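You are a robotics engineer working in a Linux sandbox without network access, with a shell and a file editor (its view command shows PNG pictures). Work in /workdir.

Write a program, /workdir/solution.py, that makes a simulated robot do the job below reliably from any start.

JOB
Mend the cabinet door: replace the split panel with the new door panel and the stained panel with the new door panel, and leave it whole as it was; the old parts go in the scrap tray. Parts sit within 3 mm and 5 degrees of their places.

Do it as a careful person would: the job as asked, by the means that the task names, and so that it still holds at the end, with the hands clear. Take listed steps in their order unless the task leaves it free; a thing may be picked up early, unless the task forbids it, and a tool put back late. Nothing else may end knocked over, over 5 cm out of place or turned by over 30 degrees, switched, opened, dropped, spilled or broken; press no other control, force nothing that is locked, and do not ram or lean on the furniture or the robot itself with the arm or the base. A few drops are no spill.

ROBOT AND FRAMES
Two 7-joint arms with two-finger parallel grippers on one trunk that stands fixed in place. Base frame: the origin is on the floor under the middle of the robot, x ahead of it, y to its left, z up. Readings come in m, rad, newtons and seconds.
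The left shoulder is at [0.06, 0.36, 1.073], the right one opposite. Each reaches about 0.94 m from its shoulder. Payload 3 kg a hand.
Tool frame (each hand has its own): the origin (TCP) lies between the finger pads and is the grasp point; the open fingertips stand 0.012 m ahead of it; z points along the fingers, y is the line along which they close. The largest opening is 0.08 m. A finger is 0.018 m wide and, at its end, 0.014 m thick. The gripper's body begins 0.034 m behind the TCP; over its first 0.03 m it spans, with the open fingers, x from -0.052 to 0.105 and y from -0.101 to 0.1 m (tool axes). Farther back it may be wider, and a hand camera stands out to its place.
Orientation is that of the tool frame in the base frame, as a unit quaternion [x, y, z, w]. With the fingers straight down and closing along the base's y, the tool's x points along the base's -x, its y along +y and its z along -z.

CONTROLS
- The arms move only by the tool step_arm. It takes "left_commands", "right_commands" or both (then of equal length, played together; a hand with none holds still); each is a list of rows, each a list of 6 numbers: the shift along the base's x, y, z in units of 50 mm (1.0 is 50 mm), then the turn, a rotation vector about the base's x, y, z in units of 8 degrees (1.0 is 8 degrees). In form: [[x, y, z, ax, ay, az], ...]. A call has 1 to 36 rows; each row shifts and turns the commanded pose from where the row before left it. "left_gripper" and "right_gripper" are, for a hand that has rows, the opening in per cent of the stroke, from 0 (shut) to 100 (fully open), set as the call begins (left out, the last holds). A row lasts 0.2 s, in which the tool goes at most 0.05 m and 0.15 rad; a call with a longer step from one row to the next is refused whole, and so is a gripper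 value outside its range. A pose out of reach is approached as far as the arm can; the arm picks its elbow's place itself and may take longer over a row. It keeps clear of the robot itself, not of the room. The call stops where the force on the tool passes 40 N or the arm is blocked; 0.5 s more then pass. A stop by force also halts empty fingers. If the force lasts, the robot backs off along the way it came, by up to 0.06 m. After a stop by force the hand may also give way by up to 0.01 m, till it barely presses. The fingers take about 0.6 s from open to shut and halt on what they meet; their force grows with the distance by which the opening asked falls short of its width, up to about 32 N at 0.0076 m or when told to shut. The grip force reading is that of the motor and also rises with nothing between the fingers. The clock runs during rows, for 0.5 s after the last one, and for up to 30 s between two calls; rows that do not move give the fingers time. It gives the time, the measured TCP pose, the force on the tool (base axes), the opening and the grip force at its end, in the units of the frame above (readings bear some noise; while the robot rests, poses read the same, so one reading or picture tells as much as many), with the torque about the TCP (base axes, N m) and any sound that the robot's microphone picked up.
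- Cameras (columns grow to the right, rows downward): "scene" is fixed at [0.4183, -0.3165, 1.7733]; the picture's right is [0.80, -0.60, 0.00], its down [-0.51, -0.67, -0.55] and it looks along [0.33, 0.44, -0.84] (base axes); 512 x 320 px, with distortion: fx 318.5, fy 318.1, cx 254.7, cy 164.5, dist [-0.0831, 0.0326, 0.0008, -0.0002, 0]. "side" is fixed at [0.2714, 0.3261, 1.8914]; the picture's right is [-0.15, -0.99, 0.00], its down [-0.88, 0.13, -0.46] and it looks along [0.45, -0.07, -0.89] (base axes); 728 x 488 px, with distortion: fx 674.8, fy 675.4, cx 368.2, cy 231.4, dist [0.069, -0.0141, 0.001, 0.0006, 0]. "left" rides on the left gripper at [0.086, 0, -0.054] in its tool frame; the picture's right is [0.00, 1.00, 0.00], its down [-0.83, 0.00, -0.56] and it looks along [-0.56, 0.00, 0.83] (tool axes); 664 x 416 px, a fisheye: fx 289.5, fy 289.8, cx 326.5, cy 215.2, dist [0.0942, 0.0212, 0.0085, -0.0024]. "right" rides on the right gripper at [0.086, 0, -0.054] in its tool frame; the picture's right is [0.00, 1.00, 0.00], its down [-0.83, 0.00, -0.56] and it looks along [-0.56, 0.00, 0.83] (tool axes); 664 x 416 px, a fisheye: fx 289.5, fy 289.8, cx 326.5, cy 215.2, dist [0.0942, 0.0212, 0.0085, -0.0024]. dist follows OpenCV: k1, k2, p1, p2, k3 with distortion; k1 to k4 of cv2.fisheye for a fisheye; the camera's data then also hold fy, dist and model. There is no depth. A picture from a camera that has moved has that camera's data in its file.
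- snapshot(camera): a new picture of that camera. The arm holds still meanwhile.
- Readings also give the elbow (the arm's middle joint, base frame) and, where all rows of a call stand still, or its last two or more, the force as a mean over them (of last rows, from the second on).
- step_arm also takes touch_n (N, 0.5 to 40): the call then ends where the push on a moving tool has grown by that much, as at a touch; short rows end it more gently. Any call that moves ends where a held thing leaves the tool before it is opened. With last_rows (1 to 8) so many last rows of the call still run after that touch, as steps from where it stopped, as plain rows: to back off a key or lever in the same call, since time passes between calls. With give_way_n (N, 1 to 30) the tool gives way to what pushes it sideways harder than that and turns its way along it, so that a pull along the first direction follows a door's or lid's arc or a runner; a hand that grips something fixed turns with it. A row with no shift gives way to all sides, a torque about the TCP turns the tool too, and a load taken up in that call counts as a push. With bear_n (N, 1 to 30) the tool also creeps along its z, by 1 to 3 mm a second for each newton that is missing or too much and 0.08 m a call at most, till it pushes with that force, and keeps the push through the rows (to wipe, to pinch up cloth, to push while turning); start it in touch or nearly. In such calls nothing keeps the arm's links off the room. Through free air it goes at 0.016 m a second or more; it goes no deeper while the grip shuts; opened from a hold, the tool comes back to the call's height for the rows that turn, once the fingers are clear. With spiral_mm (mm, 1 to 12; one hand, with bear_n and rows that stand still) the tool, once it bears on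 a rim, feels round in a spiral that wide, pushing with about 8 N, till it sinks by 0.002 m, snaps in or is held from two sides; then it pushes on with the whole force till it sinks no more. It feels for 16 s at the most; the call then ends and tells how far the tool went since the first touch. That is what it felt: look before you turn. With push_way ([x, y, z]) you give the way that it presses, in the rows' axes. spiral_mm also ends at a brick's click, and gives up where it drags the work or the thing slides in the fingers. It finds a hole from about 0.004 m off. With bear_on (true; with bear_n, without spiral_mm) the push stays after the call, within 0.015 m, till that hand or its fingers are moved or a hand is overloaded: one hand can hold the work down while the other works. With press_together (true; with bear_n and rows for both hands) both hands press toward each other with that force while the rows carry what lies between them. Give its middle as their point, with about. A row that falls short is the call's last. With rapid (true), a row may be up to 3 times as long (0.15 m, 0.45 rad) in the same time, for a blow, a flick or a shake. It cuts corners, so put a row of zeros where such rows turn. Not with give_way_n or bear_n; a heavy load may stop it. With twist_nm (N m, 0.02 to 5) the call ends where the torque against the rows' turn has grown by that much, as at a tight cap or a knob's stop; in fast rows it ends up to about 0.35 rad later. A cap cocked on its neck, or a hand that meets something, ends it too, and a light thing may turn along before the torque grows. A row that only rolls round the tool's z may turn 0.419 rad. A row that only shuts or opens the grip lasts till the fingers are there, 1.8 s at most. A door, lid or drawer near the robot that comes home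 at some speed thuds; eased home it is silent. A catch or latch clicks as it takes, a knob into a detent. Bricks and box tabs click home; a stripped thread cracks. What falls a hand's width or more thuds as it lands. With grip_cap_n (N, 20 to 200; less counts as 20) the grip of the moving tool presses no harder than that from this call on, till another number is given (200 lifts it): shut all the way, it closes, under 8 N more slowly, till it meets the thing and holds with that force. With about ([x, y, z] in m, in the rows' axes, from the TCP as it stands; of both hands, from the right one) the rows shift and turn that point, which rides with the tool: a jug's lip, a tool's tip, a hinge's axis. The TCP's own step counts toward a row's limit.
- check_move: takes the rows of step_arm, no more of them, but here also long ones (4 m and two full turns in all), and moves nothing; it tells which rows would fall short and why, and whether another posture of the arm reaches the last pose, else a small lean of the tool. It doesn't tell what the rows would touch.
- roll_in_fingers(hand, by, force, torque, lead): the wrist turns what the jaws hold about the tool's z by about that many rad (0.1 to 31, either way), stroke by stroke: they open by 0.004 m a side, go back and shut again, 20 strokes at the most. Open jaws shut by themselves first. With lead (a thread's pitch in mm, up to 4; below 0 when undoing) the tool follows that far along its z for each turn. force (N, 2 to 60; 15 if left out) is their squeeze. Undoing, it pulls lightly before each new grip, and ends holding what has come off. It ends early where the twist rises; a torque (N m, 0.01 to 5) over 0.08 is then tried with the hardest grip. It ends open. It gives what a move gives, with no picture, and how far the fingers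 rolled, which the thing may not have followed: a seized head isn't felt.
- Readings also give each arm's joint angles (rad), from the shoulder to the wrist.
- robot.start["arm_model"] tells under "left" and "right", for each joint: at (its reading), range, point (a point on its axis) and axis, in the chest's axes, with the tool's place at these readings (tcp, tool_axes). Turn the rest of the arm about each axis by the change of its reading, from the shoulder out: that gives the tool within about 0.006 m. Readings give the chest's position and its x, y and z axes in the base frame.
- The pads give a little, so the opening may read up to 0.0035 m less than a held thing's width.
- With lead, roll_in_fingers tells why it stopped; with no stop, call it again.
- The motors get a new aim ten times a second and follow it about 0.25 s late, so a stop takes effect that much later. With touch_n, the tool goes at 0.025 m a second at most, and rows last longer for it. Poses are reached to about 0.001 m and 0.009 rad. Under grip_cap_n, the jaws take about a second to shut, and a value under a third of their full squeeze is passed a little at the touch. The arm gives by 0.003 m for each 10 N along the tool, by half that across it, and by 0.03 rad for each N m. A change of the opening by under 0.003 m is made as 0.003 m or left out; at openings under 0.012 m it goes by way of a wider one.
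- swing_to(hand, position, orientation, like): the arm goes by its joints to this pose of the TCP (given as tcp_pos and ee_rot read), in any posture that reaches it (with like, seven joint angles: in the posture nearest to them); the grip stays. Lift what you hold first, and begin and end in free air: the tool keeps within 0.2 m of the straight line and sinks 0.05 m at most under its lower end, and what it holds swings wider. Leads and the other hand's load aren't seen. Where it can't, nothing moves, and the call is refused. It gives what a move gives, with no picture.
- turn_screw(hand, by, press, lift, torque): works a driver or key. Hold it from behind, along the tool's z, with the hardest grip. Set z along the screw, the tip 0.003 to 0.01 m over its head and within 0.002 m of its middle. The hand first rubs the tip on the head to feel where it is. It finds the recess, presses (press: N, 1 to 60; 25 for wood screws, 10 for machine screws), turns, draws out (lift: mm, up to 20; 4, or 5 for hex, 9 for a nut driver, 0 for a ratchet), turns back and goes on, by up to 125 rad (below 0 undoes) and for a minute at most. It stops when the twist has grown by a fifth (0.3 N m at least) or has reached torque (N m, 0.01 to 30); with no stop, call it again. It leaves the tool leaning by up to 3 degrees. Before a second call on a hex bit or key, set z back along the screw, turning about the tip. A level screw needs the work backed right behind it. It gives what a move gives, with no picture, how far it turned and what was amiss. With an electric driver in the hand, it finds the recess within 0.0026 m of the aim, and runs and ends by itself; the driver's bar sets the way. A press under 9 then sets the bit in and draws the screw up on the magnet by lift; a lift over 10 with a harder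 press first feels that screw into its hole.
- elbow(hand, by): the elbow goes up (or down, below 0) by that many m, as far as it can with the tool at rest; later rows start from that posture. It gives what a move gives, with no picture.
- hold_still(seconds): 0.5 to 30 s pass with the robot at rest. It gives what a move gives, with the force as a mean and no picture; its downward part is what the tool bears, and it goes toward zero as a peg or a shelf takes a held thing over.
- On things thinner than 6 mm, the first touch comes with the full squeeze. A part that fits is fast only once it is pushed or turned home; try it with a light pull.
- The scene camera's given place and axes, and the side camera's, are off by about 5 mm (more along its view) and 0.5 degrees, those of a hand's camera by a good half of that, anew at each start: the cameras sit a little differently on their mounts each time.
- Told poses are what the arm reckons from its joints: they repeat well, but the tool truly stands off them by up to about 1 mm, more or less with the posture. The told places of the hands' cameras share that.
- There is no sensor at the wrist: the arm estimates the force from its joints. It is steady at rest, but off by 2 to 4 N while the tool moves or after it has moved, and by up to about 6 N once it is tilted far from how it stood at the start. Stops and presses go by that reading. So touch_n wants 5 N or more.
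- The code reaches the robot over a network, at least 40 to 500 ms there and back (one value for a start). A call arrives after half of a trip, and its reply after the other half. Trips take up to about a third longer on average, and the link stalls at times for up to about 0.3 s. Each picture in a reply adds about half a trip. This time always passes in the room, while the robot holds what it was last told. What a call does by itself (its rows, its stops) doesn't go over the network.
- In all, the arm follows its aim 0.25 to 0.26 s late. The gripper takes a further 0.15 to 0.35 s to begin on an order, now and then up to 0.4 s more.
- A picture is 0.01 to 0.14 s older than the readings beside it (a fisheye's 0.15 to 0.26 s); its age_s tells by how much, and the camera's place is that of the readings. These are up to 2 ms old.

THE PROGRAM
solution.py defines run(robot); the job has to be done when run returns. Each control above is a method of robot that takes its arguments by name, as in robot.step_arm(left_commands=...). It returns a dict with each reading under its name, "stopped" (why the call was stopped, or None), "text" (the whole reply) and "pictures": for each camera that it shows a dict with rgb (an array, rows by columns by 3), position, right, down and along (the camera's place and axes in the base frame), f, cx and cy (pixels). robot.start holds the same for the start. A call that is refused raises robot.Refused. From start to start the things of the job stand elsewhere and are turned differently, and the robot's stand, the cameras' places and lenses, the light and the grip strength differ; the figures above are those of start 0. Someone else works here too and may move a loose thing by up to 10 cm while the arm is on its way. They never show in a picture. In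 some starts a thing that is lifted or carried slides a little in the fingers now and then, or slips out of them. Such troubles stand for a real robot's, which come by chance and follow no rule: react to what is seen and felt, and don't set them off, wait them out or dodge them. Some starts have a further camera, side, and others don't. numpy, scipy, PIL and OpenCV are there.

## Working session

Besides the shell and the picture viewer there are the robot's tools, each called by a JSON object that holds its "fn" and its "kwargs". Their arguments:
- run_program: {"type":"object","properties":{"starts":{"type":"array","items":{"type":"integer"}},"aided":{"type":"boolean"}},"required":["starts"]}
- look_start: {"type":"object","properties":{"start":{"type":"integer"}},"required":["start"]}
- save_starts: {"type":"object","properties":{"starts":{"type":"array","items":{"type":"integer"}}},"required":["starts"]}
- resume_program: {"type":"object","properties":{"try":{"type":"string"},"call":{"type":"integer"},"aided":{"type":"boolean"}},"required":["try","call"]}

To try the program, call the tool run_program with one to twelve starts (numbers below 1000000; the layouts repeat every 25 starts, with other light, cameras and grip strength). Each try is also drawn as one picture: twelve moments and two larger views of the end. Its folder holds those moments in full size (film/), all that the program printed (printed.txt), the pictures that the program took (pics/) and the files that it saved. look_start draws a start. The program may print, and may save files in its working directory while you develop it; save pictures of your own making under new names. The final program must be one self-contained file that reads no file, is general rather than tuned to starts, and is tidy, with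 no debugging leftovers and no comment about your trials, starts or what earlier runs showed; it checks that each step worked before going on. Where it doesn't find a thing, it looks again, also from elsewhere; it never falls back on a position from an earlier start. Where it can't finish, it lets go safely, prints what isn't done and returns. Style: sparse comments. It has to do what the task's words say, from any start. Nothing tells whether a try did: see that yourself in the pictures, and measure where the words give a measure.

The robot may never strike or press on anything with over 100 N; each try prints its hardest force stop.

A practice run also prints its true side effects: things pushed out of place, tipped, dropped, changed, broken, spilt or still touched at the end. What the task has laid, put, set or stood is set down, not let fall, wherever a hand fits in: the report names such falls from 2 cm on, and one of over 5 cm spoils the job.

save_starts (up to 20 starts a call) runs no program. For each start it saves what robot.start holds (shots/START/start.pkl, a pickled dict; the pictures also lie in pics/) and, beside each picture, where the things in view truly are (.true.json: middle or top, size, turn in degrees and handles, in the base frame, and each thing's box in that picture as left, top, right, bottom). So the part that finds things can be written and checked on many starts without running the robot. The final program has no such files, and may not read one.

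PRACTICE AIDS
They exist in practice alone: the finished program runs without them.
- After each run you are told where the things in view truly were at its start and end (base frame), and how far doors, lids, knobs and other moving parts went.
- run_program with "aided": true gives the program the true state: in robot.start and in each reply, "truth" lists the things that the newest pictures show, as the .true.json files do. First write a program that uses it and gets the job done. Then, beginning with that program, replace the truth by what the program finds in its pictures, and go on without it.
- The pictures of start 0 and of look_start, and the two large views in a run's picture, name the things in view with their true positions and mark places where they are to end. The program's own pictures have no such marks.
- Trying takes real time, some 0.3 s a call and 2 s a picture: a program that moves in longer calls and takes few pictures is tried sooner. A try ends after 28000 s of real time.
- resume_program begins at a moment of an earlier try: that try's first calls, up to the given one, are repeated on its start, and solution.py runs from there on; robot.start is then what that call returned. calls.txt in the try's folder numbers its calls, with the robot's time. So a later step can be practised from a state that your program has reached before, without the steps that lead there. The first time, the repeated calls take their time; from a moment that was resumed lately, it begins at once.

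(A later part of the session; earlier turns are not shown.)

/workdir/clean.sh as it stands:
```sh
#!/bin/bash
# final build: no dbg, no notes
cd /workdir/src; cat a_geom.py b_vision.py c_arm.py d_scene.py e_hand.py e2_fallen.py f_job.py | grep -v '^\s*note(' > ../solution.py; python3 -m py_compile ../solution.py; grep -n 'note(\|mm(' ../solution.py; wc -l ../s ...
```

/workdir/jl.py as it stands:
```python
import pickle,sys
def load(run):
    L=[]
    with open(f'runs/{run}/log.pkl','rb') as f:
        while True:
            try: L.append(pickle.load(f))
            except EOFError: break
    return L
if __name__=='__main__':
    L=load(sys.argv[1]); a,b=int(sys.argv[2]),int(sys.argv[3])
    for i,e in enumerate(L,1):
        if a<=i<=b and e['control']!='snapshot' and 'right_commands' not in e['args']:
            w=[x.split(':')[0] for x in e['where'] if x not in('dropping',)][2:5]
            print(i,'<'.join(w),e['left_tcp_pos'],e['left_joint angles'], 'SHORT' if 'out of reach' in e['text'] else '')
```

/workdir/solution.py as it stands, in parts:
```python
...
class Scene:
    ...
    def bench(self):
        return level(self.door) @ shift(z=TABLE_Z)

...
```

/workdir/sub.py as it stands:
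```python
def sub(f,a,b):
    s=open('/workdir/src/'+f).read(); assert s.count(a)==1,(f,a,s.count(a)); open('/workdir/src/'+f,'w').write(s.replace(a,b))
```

```bash
cd /workdir; cat src/a_geom.py src/b_vision.py
```

```text
"""Mend the panelled cabinet door.

The left arm draws the pegs, lifts the top rail off, swaps the damaged panels and closes
the door again. The right hand serves as a second camera. Every part is located by fitting
its outline to the hand cameras' pictures.
"""
from contextlib import suppress
from heapq import heappop, heappush
from itertools import product, takewhile

import cv2
import numpy as np
from scipy.ndimage import minimum_filter
from scipy.spatial import ConvexHull
from scipy.spatial.transform import Rotation


class Trouble(Exception):
    """A step that cannot be carried out."""


class Miss(Trouble):
    """A step that went wrong and may be tried again."""


# ---------------------------------------------------------------- geometry

def shift(x=0.0, y=0.0, z=0.0):
    T = np.eye(4)
    T[:3, 3] = x, y, z
    return T


def turn(axis, degrees):
    T = np.eye(4)
    T[:3, :3] = Rotation.from_euler(axis, degrees, degrees=True).as_matrix()
    return T


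def nudge(six):
    T = shift(*six[:3])
    T[:3, :3] = Rotation.from_rotvec(six[3:]).as_matrix()
    return T


def six_of(T):
    return np.r_[T[:3, 3], Rotation.from_matrix(T[:3, :3]).as_rotvec()]


def carry(T, points):
    return np.asarray(points, float) @ T[:3, :3].T + T[:3, 3]


def unit(v):
    return v / (np.linalg.norm(v, axis=-1, keepdims=True) + 1e-12)


def level(T):
    """The nearest pose whose z points straight up."""
    return shift(*T[:3, 3]) @ turn("z", np.degrees(np.arctan2(T[1, 0] - T[0, 1], T[0, 0] + T[1, 1])))


def raised(T, by):
    return shift(z=by) @ T


def blend(A, B, share):
    T = A @ nudge(np.r_[0, 0, 0, share * six_of(inv(A) @ B)[3:]])
    T[:3, 3] += share * (B[:3, 3] - A[:3, 3])
    return T


def apart(A, B):
    """Distance in m and angle in degrees between two poses."""
    d = six_of(inv(A) @ B)
    return np.linalg.norm(d[:3]), np.degrees(np.linalg.norm(d[3:]))


def wiggle(start, goal, first, second):
    """Poses from start to goal, three times round an ellipse with the two given half axes."""
    turns = np.linspace(0, 6 * np.pi, 23)[1:-1]
    return [shift(*np.cos(a) * np.array(first) + np.sin(a) * np.array(second)) @ blend(start, goal, a / (6 * np.pi))
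            for a in turns] + [goal]


def lattice(*axes):
    return np.array(list(product(*[np.atleast_1d(a) for a in axes])), float)


inv = np.linalg.inv


class Solid:
    """A convex body of one colour."""

    def __init__(self, corners, colour, spacing=0.004):
        self.corners, self.colour = np.asarray(corners, float), colour
        hull = ConvexHull(self.corners)
        self.planes = np.unique(hull.equations.round(7), axis=0)
        self.middle = self.corners.mean(0)
        self.radius = np.linalg.norm(self.corners - self.middle, axis=1).max()
        rows = []
        for i, others in enumerate(hull.neighbors):
            for j in others[others > i]:
                m, n = hull.equations[[i, j], :3]
                if m @ n < 0.9999:
                    a, b = self.corners[np.intersect1d(hull.simplices[i], hull.simplices[j])]
                    count = int(np.ceil(np.linalg.norm(b - a) / spacing))
                    rows += [[a + (b - a) * (k + 0.5) / count, unit(b - a), m, n] for k in range(count)]
        self.edges = np.array(rows)

    def outside(self, points):
        return (points @ self.planes[:, :3].T + self.planes[:, 3]).max(-1)

    def hit(self, origin, rays):
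        slope = rays @ self.planes[:, :3].T
        t = -(self.planes[:, :3] @ origin + self.planes[:, 3]) / np.where(slope == 0, 1e-12, slope)
        enter = np.where(slope < 0, t, 0).max(1)
        return np.where((0 < enter) & (enter < np.where(slope >= 0, t, np.inf).min(1)), enter, np.inf)


def box(x, y, z, colour, spacing=0.004):
    spans = [(-s, s) if np.isscalar(s) else s for s in (x, y, z)]
    return Solid(lattice(*spans), colour, spacing)


def lathe(profile, colour):
    angles = np.arange(12) * np.pi / 6 + np.pi / 12
    return Solid([(x, r * np.cos(a), r * np.sin(a)) for x, r in profile for a in angles], colour, 0.002)


class Thing:
    """Solids at a pose, which follows the base that they rest on."""

    def __init__(self, solids, local, base=None):
        self.solids, self.local, self.base = solids, local, base

    @property
    def pose(self):
        return self.local if self.base is None else self.base.pose @ self.local

    @pose.setter
    def pose(self, pose):
        self.local = pose if self.base is None else inv(self.base.pose) @ pose

    def rest_on(self, base):
        self.base, self.pose = base, self.pose

    def points(self):
        return carry(self.pose, np.concatenate([s.corners for s in self.solids]))


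def room(movers, things):
    """The narrowest gap between two groups of things, up to 5 cm."""
    least = 0.05
    for a, b in product(movers, things):
        into_b = inv(b.pose) @ a.pose
        for s, t in product(a.solids, b.solids):
            if t.outside(carry(into_b, s.middle)) - s.radius < least and s.outside(carry(inv(into_b), t.middle)) - t.radius < least:
                least = min(least, t.outside(carry(into_b, s.edges[:, 0])).min(),
                            s.outside(carry(inv(into_b), t.edges[:, 0])).min())
    return least


def gaps(things, points):
    """How far each point lies outside some things."""
    return np.min([s.outside(carry(inv(t.pose), points)) for t in things for s in t.solids], 0)


def room_among(things, points):
    return gaps(things, points).min(initial=0.05)


# The parts' own axes: x through the door (away from the robot), y along it, z up.
SIDES = (1, -1)
PITCH = 0.1013
TABLE_Z = -0.102
RAIL_SEAT = shift(z=0.069)
PANEL_SEATS = [shift(0, k * PITCH, -0.0005) for k in (1, 0, -1)]
PEG_SEATS = [shift(-0.0105, s * 0.159, 0.069) for s in SIDES]
PANEL_HALF = np.array([0.006, 0.043, 0.0545])
RAIL_HALF = np.array([0.0105, 0.18, 0.0205])
PEG_REST = 0.0074

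CHEEKS = [(0.0035, 0.0105), (-0.0105, -0.0035)]
FRAME = ([box(c, (s * 0.138, s * 0.18), (-0.09, 0.0893), "red") for c in CHEEKS for s in SIDES]
         + [box(c, (s * 0.0367, s * 0.0647), (-0.048, 0.0473), "red") for c in CHEEKS for s in SIDES]
         + [box(c, 0.138, (-0.09, -0.048), "red") for c in CHEEKS]
         + [box(0.0035, (s * 0.145, s * 0.18), (-0.09, 0.048), "red") for s in SIDES]
         + [box(0.0033, (s * 0.0437, s * 0.0577), (-0.054, 0.0533), "red") for s in SIDES]
         + [box(0.0035, 0.145, (-0.09, -0.055), "red")])
JIG = ([box(0.052, 0.2, (TABLE_Z, -0.09), "jig", 0.01)]
       + [box(0.048, (s * 0.095, s * 0.2), (-0.09, -0.06), "jig", 0.01) for s in SIDES])
RAIL = ([box(0.0105, 0.138, 0.0205, "red")]
        + [box(0.0033, (s * 0.145, s * 0.18), 0.0205, "red", 0.003) for s in SIDES]
        + [box(0.0033, 0.145, (-0.014, 0.0205), "red")])
PANEL = [box(0.003, 0.043, 0.0545, "pale", 0.003),
         Solid(np.r_[lattice((-0.003, 0.003), (-0.031, 0.031), (-0.0425, 0.0425)),
                     lattice((-0.006, 0.006), (-0.025, 0.025), (-0.0365, 0.0365))], "pale")]
PEG = [lathe([(-0.0195, 0.0044), (-0.0155, 0.0077), (-0.0007, 0.0077), (0, 0.007)], "brown"),
       lathe([(0, 0.004), (0.0185, 0.004), (0.0205, 0.003)], "brown")]
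STAND = [box(x, 0.055, (0, 0.048), "tan") for x in ((-0.055, -0.037), 0.023, (0.037, 0.055))]
STAND_SEATS = [shift(x, 0, 0.0625) for x in (-0.03, 0.03)]
TRAY = ([box((s * 0.082, s * 0.09), 0.108, (0, 0.035), "tray") for s in SIDES]
        + [box(0.09, (s * 0.1, s * 0.108), (0, 0.035), "tray") for s in SIDES]
        + [box(0.09, 0.108, (0, 0.006), "tray")])
TRAY_FLOOR = 0.006
BENCH_EDGE = -0.16
BENCH = [box((BENCH_EDGE, 0.4), 0.8, (-0.05, 0), "bench", 0.02)]

PAD_X, PAD_Z = (-0.0095, 0.0085), (-0.0045, 0.0104)
FINGERS = [[box(PAD_X, (0, s * 0.0092), PAD_Z, "black", 0.002),
            box(PAD_X, (s * 0.0092, s * 0.0145), PAD_Z, "metal"),
            Solid(np.r_[lattice(PAD_X, (s * 0.0092, s * 0.0145), PAD_Z[0]),
                        lattice((-0.0125, 0.0125), (s * 0.018, s * 0.03), -0.034)], "metal")] for s in SIDES]
PALM = [box(0.026, 0.102, (-0.105, -0.034), "metal", 0.008),
        box((-0.052, -0.026), 0.02, (-0.085, -0.044), "metal", 0.008),
        box((0.074, 0.107), 0.014, (-0.085, -0.045), "metal", 0.008),
        box((0.026, 0.074), 0.008, (-0.1, -0.066), "metal", 0.008),
        box(0.048, 0.048, (-0.26, -0.1), "metal", 0.01)]
# The wrist's axes: x towards the shoulder, z away from the hand.
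WRIST = [Solid([(x, y, z) for x, z in ((-0.045, -0.049), (0.11, -0.049), (0.2, 0), (0.2, 0.09), (-0.045, 0.06))
                for y in (-0.06, 0.13)], "metal", 0.02)]
DOWN = turn("y", 180)
CAMERA = shift(0.0862, 0, -0.0541) @ turn("y", -34.25) @ turn("z", 90)


def hand_things(tool, gap):
    return [Thing(f, tool @ shift(y=s * gap / 2)) for f, s in zip(FINGERS, SIDES)] + [Thing(PALM, tool)]


def cast(origin, rays, things):
    """Range and colour of the first solid that each ray meets."""
    ranges, colours = np.full(len(rays), np.inf), np.full(len(rays), "", "U8")
    for thing in things:
        back = inv(thing.pose)
        start, local = carry(back, origin), rays @ back[:3, :3].T
        for solid in thing.solids:
            towards = solid.middle - start
            near = np.flatnonzero(towards @ towards - (local @ towards) ** 2 < solid.radius ** 2)
            t = solid.hit(start, local[near])
            first = t < ranges[near]
            ranges[near[first]], colours[near[first]] = t[first], solid.colour
    return ranges, colours


# ---------------------------------------------------------------- pictures

BENCH_RGB = np.array([105.0, 127.0, 102.0])
WOODS = ["pale", "jig", "tan", "tray"]
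# Backdrops that a colour cannot be told from; "" is the floor.
ALIKE = {"red": ["red", "brown"], "brown": ["red", "brown"], "bench": WOODS + ["red", "brown", ""], "pale": WOODS + [""]}
METRIC = np.repeat([0.001, np.pi / 180], 3)


def above(value, limit, width):
    return np.clip(0.5 + (value - limit) / (2 * width), 0, 1)


def likeness(rgb, colour):
    """How much balanced pixels look like a material, from 0 to 1."""
    r, g, b = np.moveaxis(np.log(rgb + 4), -1, 0)
    rg, gb, light = r - g, g - b, rgb[..., 1] / BENCH_RGB[1]
    if colour == "bench":
        return above(-rg, 0.06, 0.04) * above(gb, 0.07, 0.04)
    if colour == "red":
        return above(rg, 0.37, 0.06) * above(gb + 0.4 * np.minimum(light, 1), 0.53, 0.06)
    if colour == "brown":
        shade = np.maximum(0.5 - light, 0)
        return (above(rg + 0.3 * shade, 0.13, 0.06) * above(0.3 * shade - gb, -0.40, 0.06)
                * above(rg - gb + 0.9 * shade, -0.09, 0.05) * above(-light, -0.85, 0.1))
    if colour == "pale":
        return above(rg, -0.03, 0.04) * above(-rg - gb, -0.5, 0.06) * above(gb, 0.08, 0.05) * above(light, 0.5, 0.1)
    if colour == "tan":
        return above(rg + gb, 0.5, 0.06) * above(-rg, -0.39, 0.05) * above(gb - rg, 0.05, 0.05)
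    if colour == "wood":
        return above(rg, -0.03, 0.04) * above(-rg, -0.39, 0.05) * above(gb, 0.08, 0.05) * above(light, 0.45, 0.1)
    if colour == "tray":
        return above(rg, -0.07, 0.04) * above(-rg, -0.24, 0.05) * above(light, 0.6, 0.15)
    return above(-light, -0.62, 0.15) * above(-np.hypot(rg, gb), -0.2, 0.06)


def balance(rgb, gain=None):
    """The gain that gives the bench its usual colour. Without a first guess, the greenest patches count as bench."""
    if gain is None:
        smooth = cv2.GaussianBlur(rgb, (0, 0), 3)
        green = np.log(smooth + 4) @ [-1, 2, -1] - 9 * (smooth[..., 1] < 0.8 * np.median(smooth[..., 1]))
        gain = BENCH_RGB / np.median(smooth[green > np.percentile(green, 94)], axis=0)
    bench = rgb[likeness(rgb * gain, "bench") > 0.9]
    return BENCH_RGB / np.median(bench, axis=0) if len(bench) > 3000 else gain


class View:
    """A hand camera's picture, with both hands as they stood."""

    def __init__(self, picture, mount, gap, others, gain=None):
        self.picture, self.mount, self.others = picture, mount, others
        self.told = shift(*picture["position"])
        self.told[:3, :3] = Rotation.from_matrix(
            np.column_stack([picture[k] for k in ("right", "down", "along")])).as_matrix()
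        self.tool = self.told @ inv(CAMERA)
        self.hands = hand_things(self.tool, gap)
        raw = cv2.GaussianBlur(np.asarray(picture["rgb"], np.float32), (0, 0), 0.7)
        self.size = np.array(raw.shape[1::-1])
        self.gain = balance(raw, gain)
        self.rgb = raw * self.gain.astype(np.float32)
        self.maps = {}

    @property
    def pose(self):
        return self.told @ self.mount.pose

    def _radius(self, angle):
        return angle * np.polyval(np.r_[self.picture["dist"][::-1], 1], angle ** 2)

    def pixels(self, local):
        c = self.picture
        r = np.hypot(local[..., 0], local[..., 1]) + 1e-12
        scale = self._radius(np.minimum(np.arctan2(r, local[..., 2]), 1.5)) / r
        return np.stack([c["cx"] + c["f"] * scale * local[..., 0], c["cy"] + c["fy"] * scale * local[..., 1]], -1)

    def project(self, points):
        return self.pixels(carry(inv(self.pose), points))

    def rays(self, pixels):
        c = self.picture
        xy = (pixels - [c["cx"], c["cy"]]) / [c["f"], c["fy"]]
        table = np.linspace(0, 1.5, 600)
        angle = np.interp(np.linalg.norm(xy, axis=-1), self._radius(table), table)[..., None]
        return np.concatenate([unit(xy) * np.sin(angle), np.cos(angle)], -1) @ self.pose[:3, :3].T

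    def covers(self, pixels, margin=0):
        c = self.picture
        return (((pixels > margin) & (pixels < self.size - 1 - margin)).all(-1)
                & (np.linalg.norm(pixels - [c["cx"], c["cy"]], axis=-1) < 1.15 * c["f"]))

    def sample(self, pixels):
        return cv2.remap(self.rgb, pixels.astype(np.float32), None, cv2.INTER_LINEAR, borderMode=cv2.BORDER_REPLICATE)

    def map(self, colour):
        if colour not in self.maps:
            self.maps[colour] = likeness(self.rgb, colour)
        return self.maps[colour]

    def backdrop(self, things):
        """For every third pixel, the range and the colour of the known thing that it shows."""
        rows, columns = (np.arange(1, n + 2, 3) for n in self.size[::-1])
        found = cast(self.pose[:3, 3], self.rays(lattice(rows, columns)[:, ::-1]), self.hands + self.others + things)
        return [a.reshape(len(rows), -1) for a in found]

    def outline(self, thing, scene):
        """Points of a thing's visible outline, in its own axes, with their outward normals in the picture."""
        edges = np.concatenate([s.edges for s in thing.solids])
        eye = carry(inv(thing.pose), self.pose[:3, 3])
        facing = np.einsum("nkj,nj->nk", edges[:, 2:], eye - edges[:, 0]) > 0
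        edges = edges[facing[:, 0] != facing[:, 1]]
        at, ahead, out = (self.project(carry(thing.pose, edges[:, 0] + d))
                          for d in (0, 1e-4 * edges[:, 1], 1e-4 * (edges[:, 2] + edges[:, 3])))
        normals = unit(ahead - at)[:, ::-1] * [1, -1]
        normals *= np.sign(np.sum(normals * (out - at), 1))[:, None]
        keep = self.covers(at, 4)
        points, at, normals = edges[keep, 0], at[keep], normals[keep]
        things = [t for t in self.hands + self.others + scene if t is not thing] + [thing]
        rays = self.rays(np.r_[at - 1.5 * normals, at + 2 * normals, at + 0.3 * normals])
        ranges, colours = (a.reshape(3, -1) for a in cast(self.pose[:3, 3], rays, things))
        own, reach = thing.solids[0].colour, np.linalg.norm(points - eye, axis=1)
        keep = (colours[0] == own) & (colours[1:] != own).all(0) & (ranges[1:] > reach - 0.003).all(0)
        return points[keep], normals[keep]

    def borders(self, pixels, normals, colour, reach):
        """Where, along each normal, the colour ends; and whether such a place was found."""
        steps = np.arange(-reach - 2.5, reach + 2.6, 0.5)
        line = pixels[:, None] + steps[:, None] * normals[:, None]
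        aside = 1.2 * normals[:, None, ::-1] * [1, -1]
        rgb = (self.sample(line - aside) + self.sample(line) + self.sample(line + aside)) / 3
        own = likeness(rgb, colour)
        slope = np.linalg.norm(rgb[:, 2:] - rgb[:, :-2], axis=-1)
        before, peak, after = slope[:, 3:-5], slope[:, 4:-4], slope[:, 5:-3]
        change = np.maximum(own[:, 2:-8], own[:, :-10]) - np.minimum(own[:, 8:-2], own[:, 10:])
        if colour == "pale":  # On other pale wood a panel shows by being lighter.
            light = np.log(rgb.sum(-1) + 1)
            change = np.maximum(change, own[:, :-10] * np.clip(4 * (light[:, 2:-8] - light[:, 8:-2]), 0, 0.5))
        strong = np.minimum(4 + 0.1 * rgb[:, 5:-5].mean(-1), 15)
        merit = np.minimum(peak / strong, 1) * change * (peak >= before) * (peak > after) * (peak > 3)
        best = (merit * np.exp(-0.7 * (steps[5:-5] / reach) ** 2)).argmax(1)
        a, b, c, merit = (m[np.arange(len(best)), best] for m in (before, peak, after, merit))
        return steps[5:-5][best] + 0.25 * np.clip((a - c) / (a - 2 * b + c - 1e-9), -1, 1), merit > 0.15


def fit(pairs, free, scene, reaches=(8, 5, 3, 2, 2)):
    """Move the free things (and camera mounts) till the outlines match the pictures.

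    pairs lists (view, thing); free gives each movable a spread (mm and degrees, own axes).
    Returns, for each pair, how many outline points matched and how many were in view.
    """
    movers = list(free)
    first = [m.pose for m in movers]
    spread = np.concatenate([free[m] * METRIC for m in movers])
    x = np.zeros(len(spread))

    def place(x):
        for mover, pose, six in zip(movers, first, (x * spread).reshape(-1, 6)):
            mover.pose = pose @ nudge(six)

    for reach in reaches:
        marks, tally = [], []
        for view, thing in pairs:
            points, normals = view.outline(thing, scene)
            if len(points):
                at = view.project(carry(thing.pose, points))
                offsets, found = view.borders(at, normals, thing.solids[0].colour, reach)
                marks.append((view, thing, points[found], normals[found], (np.sum(at * normals, 1) + offsets)[found]))
            tally.append((np.sum(found & (abs(offsets) < 1.2)) if len(points) else 0, len(points)))
        if not marks:
            break

        def misses(x):
            place(x)
            return np.concatenate([np.sum(v.project(carry(t.pose, p)) * n, 1) - goal for v, t, p, n, goal in marks])

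        miss = misses(x)
        slopes = np.column_stack([(misses(x + d) - miss) / 0.01 if s else 0 * miss
                                  for d, s in zip(0.01 * np.eye(len(x)), spread)])
        step = np.zeros(len(x))
        for scale in (reach, reach / 2, reach / 3, reach / 4):
            weighted = slopes.T / (1 + ((miss + slopes @ step) / scale) ** 2) ** 2 / 2
            step = -np.linalg.solve(weighted @ slopes + np.eye(len(x)), weighted @ miss + x)
        x = x + step
        place(x)
    return np.array(tally)


def agreement(views, limits, pattern, poses):
    """How well the pictures bear a pattern out at each pose, from -1 to 1.

    A pattern lists (points, colour, sign): the points should, or should not, show that colour.
    limits give, for each view and colour, how far off a point may lie and still tell something.
    """
    scores = []
    normals = poses[:, :3, :3] @ np.linalg.svd(np.concatenate([points for points, _, _ in pattern]))[2][-1]
    for points, colour, sign in pattern:
        world = points @ poses[:, :3, :3].transpose(0, 2, 1) + poses[:, None, :3, 3]
        total, count = 0, 0.15 * len(points)
        for view, limit in zip(views, limits):
            local = carry(inv(view.pose), world)
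            pixels = view.pixels(local)
            u, v = np.moveaxis(np.clip(pixels.round(), 0, view.size - 1).astype(int), -1, 0)
            seen = view.covers(pixels) & (np.linalg.norm(local, axis=-1) < limit[colour][v // 3, u // 3])
            if points is not pattern[0][0]:  # Seen edge on, a thing covers its own surroundings.
                seen &= abs(np.sum(normals * unit(poses[:, :3, 3] - view.pose[:3, 3]), 1, keepdims=True)) > 0.25
            total = total + (seen * (2 * view.map(colour)[v, u] - 1)).sum(1)
            count = count + seen.sum(1)
        scores.append(sign * total / count)
    return (np.mean(scores, 0) + np.min(scores, 0)) / 2


def search(views, scene, pattern, spots, turns, spread, floor=0.0, count=3):
    """The best few distinct poses for a pattern, from spots and turns that lie about spread (mm, degrees) apart."""
    limits = []
    for ranges, colours in (view.backdrop(scene) for view in views):
        limits.append({c: minimum_filter(np.where(np.isin(colours, ALIKE.get(c, WOODS)), 0, ranges + 0.008), 3)
                       for _, c, _ in pattern})

    def rate(pattern, poses):
        sunk = np.maximum(floor - (poses[:, 2, :3] @ pattern[0][0].T).min(1) - poses[:, 2, 3], 0)
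        return np.concatenate([agreement(views, limits, pattern, part)
                               for part in np.array_split(poses, len(poses) // 2000 + 1)]) - 20 * sunk

    points, colour, _ = pattern[0]
    poses = np.tile(np.eye(4), (len(spots), 1, 1))
    poses[:, :3, 3] = spots
    scores = rate([(points[np.argsort(np.linalg.norm(points[:, :2], axis=1))[:5]], colour, 1)], poses)
    keep = np.argsort(-scores)[:np.clip(np.sum(scores > -0.6), 1, 120000 // len(turns))]
    poses = (poses[keep, None] @ np.array(turns)).reshape(-1, 4, 4)
    scores = rate(pattern, poses)

    def near(poses, pose, scale):
        off = abs(poses - pose)
        return ((off[..., :3, 3].max(-1) < scale * spread[0] / 1000)
                & (off[..., :3, :3].max((-1, -2)) < scale * np.radians(spread[5])))

    found, chance = [], np.random.default_rng(0)
    for _ in range(count + 5):
        pose = poses[scores.argmax()]
        scores[near(poses, pose, 1.5)] = -2
        for scale in np.geomspace(0.6, 0.08, 9):
            steps = np.r_[np.zeros((1, 6)), chance.normal(0, scale, (120, 6))] * spread * METRIC
            trials = np.tile(pose, (len(steps), 1, 1))
            trials[:, :3, :3] = Rotation.from_rotvec(steps[:, 3:]).as_matrix() @ pose[:3, :3]
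            trials[:, :3, 3] += steps[:, :3]
            trial = rate(pattern, trials)
            pose = trials[trial.argmax()]
        found.append((trial.max(), pose))
    distinct = []
    for score, pose in sorted(found, key=lambda f: -f[0]):
        if score > 0.3 and not any(near(other, pose, 1) for other in distinct):
            distinct.append(pose)
    return distinct[:count]


def mesh(x, y, z):
    return lattice(*[np.linspace(*span) if isinstance(span, tuple) else span for span in (x, y, z)])


def ring(x, y, z, count=9):
    along = np.linspace(-1, 1, count)
    return np.r_[lattice((-x, x), along * y, z), lattice(along * x, (-y, y), z)]


DOOR_PATTERN = [
    (np.r_[mesh(0, (-0.165, 0.165, 12), [-0.068, 0.069]), mesh(0, [-0.159, -0.05, 0.05, 0.159], (-0.04, 0.04, 4))], "red", 1),
    (mesh(0, np.add.outer([-PITCH, 0, PITCH], [-0.02, 0.02]).ravel(), (-0.025, 0.025, 3)), "red", -1),
    (np.r_[mesh(0, [-0.2, 0.2], (-0.06, 0.08, 6)), mesh(0.02, (-0.17, 0.17, 10), 0.108)], "red", -1)]
TRAY_PATTERN = [(np.r_[mesh((-0.06, 0.06, 3), (-0.075, 0.075, 3), 0.01), ring(0.082, 0.1, 0.028, 6)], "tray", 1),
                (ring(0.112, 0.13, 0.02), "bench", 1)]
STAND_PATTERN = [(mesh([-0.047, -0.012, 0.012, 0.047], (-0.047, 0.047, 5), [0.01, 0.042]), "wood", 1),
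                 (np.r_[ring(0.075, 0.075, 0.01), ring(0.1, 0.1, 0.01, 5)], "bench", 1)]
PEG_PATTERN = [(np.r_[mesh((-0.015, -0.003, 3), (-0.004, 0.004, 3), 0), mesh((0.004, 0.017, 5), 0, 0)], "brown", 1),
               (np.r_[mesh((-0.016, 0.02, 6), [-0.013, 0.013], 0), mesh((0.012, 0.02, 3), [-0.008, 0.008], 0),
                      mesh([-0.029, 0.028], (-0.005, 0.005, 3), 0)], "brown", -1)]
RAIL_PATTERN = [(mesh(0, (-0.172, 0.172, 25), 0), "red", 1),
                (np.r_[mesh([-0.04, 0.04], (-0.17, 0.17, 6), 0), mesh([-0.004, 0.004], [-0.205, -0.195, 0.195, 0.205], 0)], "red", -1)]
PANEL_PATTERN = [(mesh((-0.048, 0.048, 5), (-0.037, 0.037, 5), 0), "pale", 1), (ring(0.066, 0.054, 0, 6), "bench", 1)]


def turns(headings, axis="x", angles=(0,), spins=(0,)):
    return [turn("z", h) @ turn(axis, a) @ turn("z", s) for h, a, s in product(headings, angles, spins)]


# For each kind of thing: its pattern, the turns and the spread to search by, and its poses in the pattern's axes.
SEARCHES = [
    (TRAY, TRAY_PATTERN, turns(range(-90, 90, 10)), (15, 15, 0, 0, 0, 10), [np.eye(4)]),
    (STAND, STAND_PATTERN, turns(range(-45, 45, 10)), (15, 15, 0, 0, 0, 10), turns((0, 90))),
    (PEG, PEG_PATTERN, turns(range(0, 360, 20)), (4, 4, 0, 0, 0, 20), [np.eye(4)]),
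    (RAIL, RAIL_PATTERN, turns(range(-90, 90, 5), "x", range(-30, 31, 6)), (12, 12, 12, 4, 4, 5),
     turns([0], "y", range(0, 360, 45))),
    (PANEL, PANEL_PATTERN, turns(range(0, 180, 15)) + turns(range(0, 360, 20), "y", range(18, 91, 18), range(0, 180, 45)),
     (14, 14, 14, 15, 15, 18), [turn("y", 90)])]


MARKED = 0.03


def blemish(view, panel):
    """How much darker than the wood beside it each spot on a panel's face is."""
    side = np.sign(carry(inv(panel.pose), view.pose[:3, 3])[0])
    face = mesh(0.006 * side, (-0.028, 0.028, 57), (-0.036, 0.036, 73))
    light = view.sample(view.project(carry(panel.pose, face)).reshape(57, 73, 2)).sum(-1) + 1
    return 1 - light / np.minimum(np.maximum.accumulate(light), np.maximum.accumulate(light[::-1])[::-1])


def marking(view, panel):
    """The share of a panel's face that is blemished."""
    return np.mean(blemish(view, panel) > 0.15)


def resemblance(first, second):
    """How alike two blemishes are, up to 1, whichever way round and if a few millimetres off."""
    first, second = (cv2.GaussianBlur(spots, (0, 0), 1.5) for spots in (first, second))
    return max(cv2.matchTemplate(first, second[6:-6, 6:-6][::i, ::j], cv2.TM_CCOEFF_NORMED).max() for i, j in product(SIDES, SIDES))
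```

```bash
cd /workdir; python3 jl.py 076_start14 84 100; sed -n '/^#84 /,/^#97 /p' runs/076_start14/log.txt | cut -c1-330 | head -30
```

```text
84 go<approach<hook [0.5533, 0.4735, 0.8322] [0.099, 0.387, -0.426, 2.587, -0.513, -0.321, -1.047] 
86 go<approach<grasp [0.5442, 0.4736, 0.8269] [-0.143, 0.435, -0.073, 2.667, 0.012, -0.576, -1.525] SHORT
87 go<approach<grasp [0.5443, 0.4735, 0.8269] [-0.143, 0.435, -0.073, 2.667, 0.012, -0.576, -1.525] SHORT
88 go<approach<grasp [0.5444, 0.4734, 0.8279] [-0.143, 0.431, -0.073, 2.669, 0.012, -0.574, -1.525] SHORT
89 go<approach<grasp [0.5443, 0.4731, 0.8572] [-0.129, 0.323, -0.086, 2.7, 0.019, -0.497, -1.534] 
90 go<approach<grasp [0.5405, 0.4731, 0.888] [-0.113, 0.206, -0.101, 2.737, 0.033, -0.417, -1.552] 
91 go<approach<grasp [0.5507, 0.3608, 1.04] [-0.007, -0.251, -0.01, 2.806, -0.059, -0.197, -1.269] 
92 go<approach<grasp [0.5499, 0.3598, 1.0403] [0.093, -0.138, -0.091, 2.313, -0.012, 0.963, -1.304] 
93 go<approach<grasp [0.5236, 0.4661, 0.8293] [-1.766, 1.03, 1.19, 2.616, -2.855, 0.791, 0.325] SHORT
94 go<approach<grasp [0.5228, 0.466, 0.8275] [-1.857, 1.223, 1.185, 2.63, -2.857, 0.841, 0.122] SHORT
95 go<approach<grasp [0.523, 0.4662, 0.8273] [-1.857, 1.223, 1.185, 2.628, -2.857, 0.841, 0.124] SHORT
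96 go<approach<grasp [0.5231, 0.4659, 0.8569] [-1.904, 1.19, 1.271, 2.66, -2.765, 0.826, 0.089] 
97 go<approach<grasp [0.5237, 0.4689, 0.841] [-1.885, 1.216, 1.216, 2.642, -2.852, 0.834, 0.117] SHORT
98 go<approach<grasp [0.5236, 0.4692, 0.8399] [-1.906, 1.272, 1.211, 2.646, -2.852, 0.852, 0.058] SHORT
99 go<approach<grasp [0.5237, 0.469, 0.8401] [-1.906, 1.272, 1.211, 2.646, -2.852, 0.852, 0.059] SHORT
100 go<approach<grasp [0.5236, 0.4695, 0.8686] [-1.944, 1.232, 1.295, 2.674, -2.761, 0.836, 0.037] 
#84 199s move:639<travel:650<go:835 l [0.5533, 0.4735, 0.8322] F [1.3, 1.0, -1.6] g 0.0399
match pale 0.91 2.6 0.1
MISS scrap there is no room to tip a panel up
#86 204s move:639<travel:650<go:835 l [0.5442, 0.4736, 0.8269] F [1.0, -0.8, -2.3] g 0.0339
#87 205s move:639<travel:650<go:835 l [0.5443, 0.4735, 0.8269] F [1.1, -0.8, -2.3] g 0.0339
#88 206s move:639<travel:650<go:835 l [0.5444, 0.4734, 0.8279] F [1.3, -1.0, -2.5] g 0.0339
#89 208s move:639<back_off:673<go:837 l [0.5443, 0.4731, 0.8572] F [1.1, -0.8, -3.7] g 0.0339
#90 209s move:639<back_off:678<go:837 l [0.5405, 0.4731, 0.888] F [2.1, -0.5, -1.9] g 0.0339
#91 212s move:639<back_off:678<go:837 l [0.5507, 0.3608, 1.04] F [1.4, -0.1, -0.6] g 0.0339
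#92 214s move:639<back_off:678<go:837 l [0.5499, 0.3598, 1.0403] F [0.6, -0.1, -2.4] g 0.0339
MISS scrap the arm did not get where it was sent
#93 221s move:639<travel:650<go:835 l [0.5236, 0.4661, 0.8293] F [1.3, -0.3, -1.9] g 0.0339
#94 222s move:639<travel:650<go:835 l [0.5228, 0.466, 0.8275] F [0.8, -0.1, -1.2] g 0.0339
#95 223s move:639<travel:650<go:835 l [0.523, 0.4662, 0.8273] F [1.3, 0.8, -1.3] g 0.0339
#96 224s move:639<back_off:673<go:837 l [0.5231, 0.4659, 0.8569] F [0.9, -0.1, -1.7] g 0.0339
MISS scrap the arm did not get where it was sent
#97 227s move:639<travel:650<go:835 l [0.5237, 0.4689, 0.841] F [1.4, -0.3, -1.2] g 0.0339
```

```bash
cd /workdir; python3 - <<'E'
from sub import sub
sub('a_geom.py','''The left arm draws the pegs, lifts the top rail off, swaps the damaged panels and closes
the door again. The right hand serves as a second camera. Every part is located by fitting
its outline to the hand cameras' pictures.''','''The left arm draws the pegs, lifts the top rail off, swaps the damaged panels and closes
the door again. The right hand serves as a second camera, and fetches an old panel that has
fallen on its side of the bench. Every part is located by fitting its outline to the hand
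cameras' pictures.''')
E
./clean.sh; python3 -m pyflakes solution.py 2>&1 | head; python3 - <<'E'
import ast,re,collections
src=open('/workdir/solution.py').read()
t=ast.parse(src)
words=collections.Counter(re.findall(r'[A-Za-z_]\w*',src))
names=set()
for n in ast.walk(t):
    if isinstance(n,(ast.FunctionDef,ast.ClassDef)): names.add(n.name)
    if isinstance(n,ast.Name) and isinstance(n.ctx,ast.Store): names.add(n.id)
    if isinstance(n,ast.Attribute) and isinstance(n.ctx,ast.Store): names.add(n.attr)
    if isinstance(n,ast.alias): names.add(n.name)
    if isinstance(n,ast.arg): names.add(n.arg)
print('once:',[n for n in names if words[n]<2])
for f in ast.walk(t):
    if isinstance(f,ast.FunctionDef):
        st={n.id for n in ast.walk(f) if isinstance(n,ast.Name) and isinstance(n.ctx,ast.Store)}|{a.arg for a in f.args.args}
        ld={n.id for n in ast.walk(f) if isinstance(n,ast.Name) and isinstance(n.ctx,ast.Load)}
        u=st-ld-{'_','self'}
        if u: print(f.name,u)
print(collections.Counter(len(l)//10*10 for l in src.splitlines() if len(l)>110))
E
grep -n '#' solution.py | grep -v '# -----' | cut -c1-170
```

```text
1822 ../solution.py
python3.13: No module named pyflakes
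once: ['run', 'numpy']
survey {'attempt'}
draw_peg {'attempt'}
lift_rail {'attempt'}
Counter({110: 50, 120: 40, 130: 21, 140: 5})
175:# The parts' own axes: x through the door (away from the robot), y along it, z up.
222:# The wrist's axes: x towards the shoulder, z away from the hand.
252:# Backdrops that a colour cannot be told from; "" is the floor.
381:        if colour == "pale":  # On other pale wood a panel shows by being lighter.
450:            if points is not pattern[0][0]:  # Seen edge on, a thing covers its own surroundings.
531:# For each kind of thing: its pattern, the turns and the spread to search by, and its poses in the pattern's axes.
585:        self.limit = -0.3 if side > 0 else -0.05  # Farther across, it would meet the other arm.
748:        self.heading = Thing([], np.eye(4))  # Turns as the rail does, whose two ends look alike.
759:    # Moving
830:            part.local = shift(z=0.025) @ part.local  # It has slid till it hangs by its thin rim.
842:    # Seeing
1084:        seat = raised(self.door @ seat, 0.04 * (width > 0.03))  # Under a rail's edge a finger needs room.
1277:            # The wrist bends this far only when the hand is turned towards its camera's side.
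1509:    # Opening the door
1663:    # Closing it
1672:        if self.arm.gap > 0.03:  # The lower fingertip lets the rail down in front of the panels.
1692:        # The panel's foot passes the stile's top, the muntins' tops and the end of the stile's slot.
1714:        # One end goes in first and is drawn against its stile, which lines the other end up.
1766:        # The side of the shut fingers presses it home.
```

```bash
cd /workdir; mkdir -p bak/v5b && cp -r src/* bak/v5b/ && cp solution.py bak/v5b/final_solution.py
```

```text
(no output)
```

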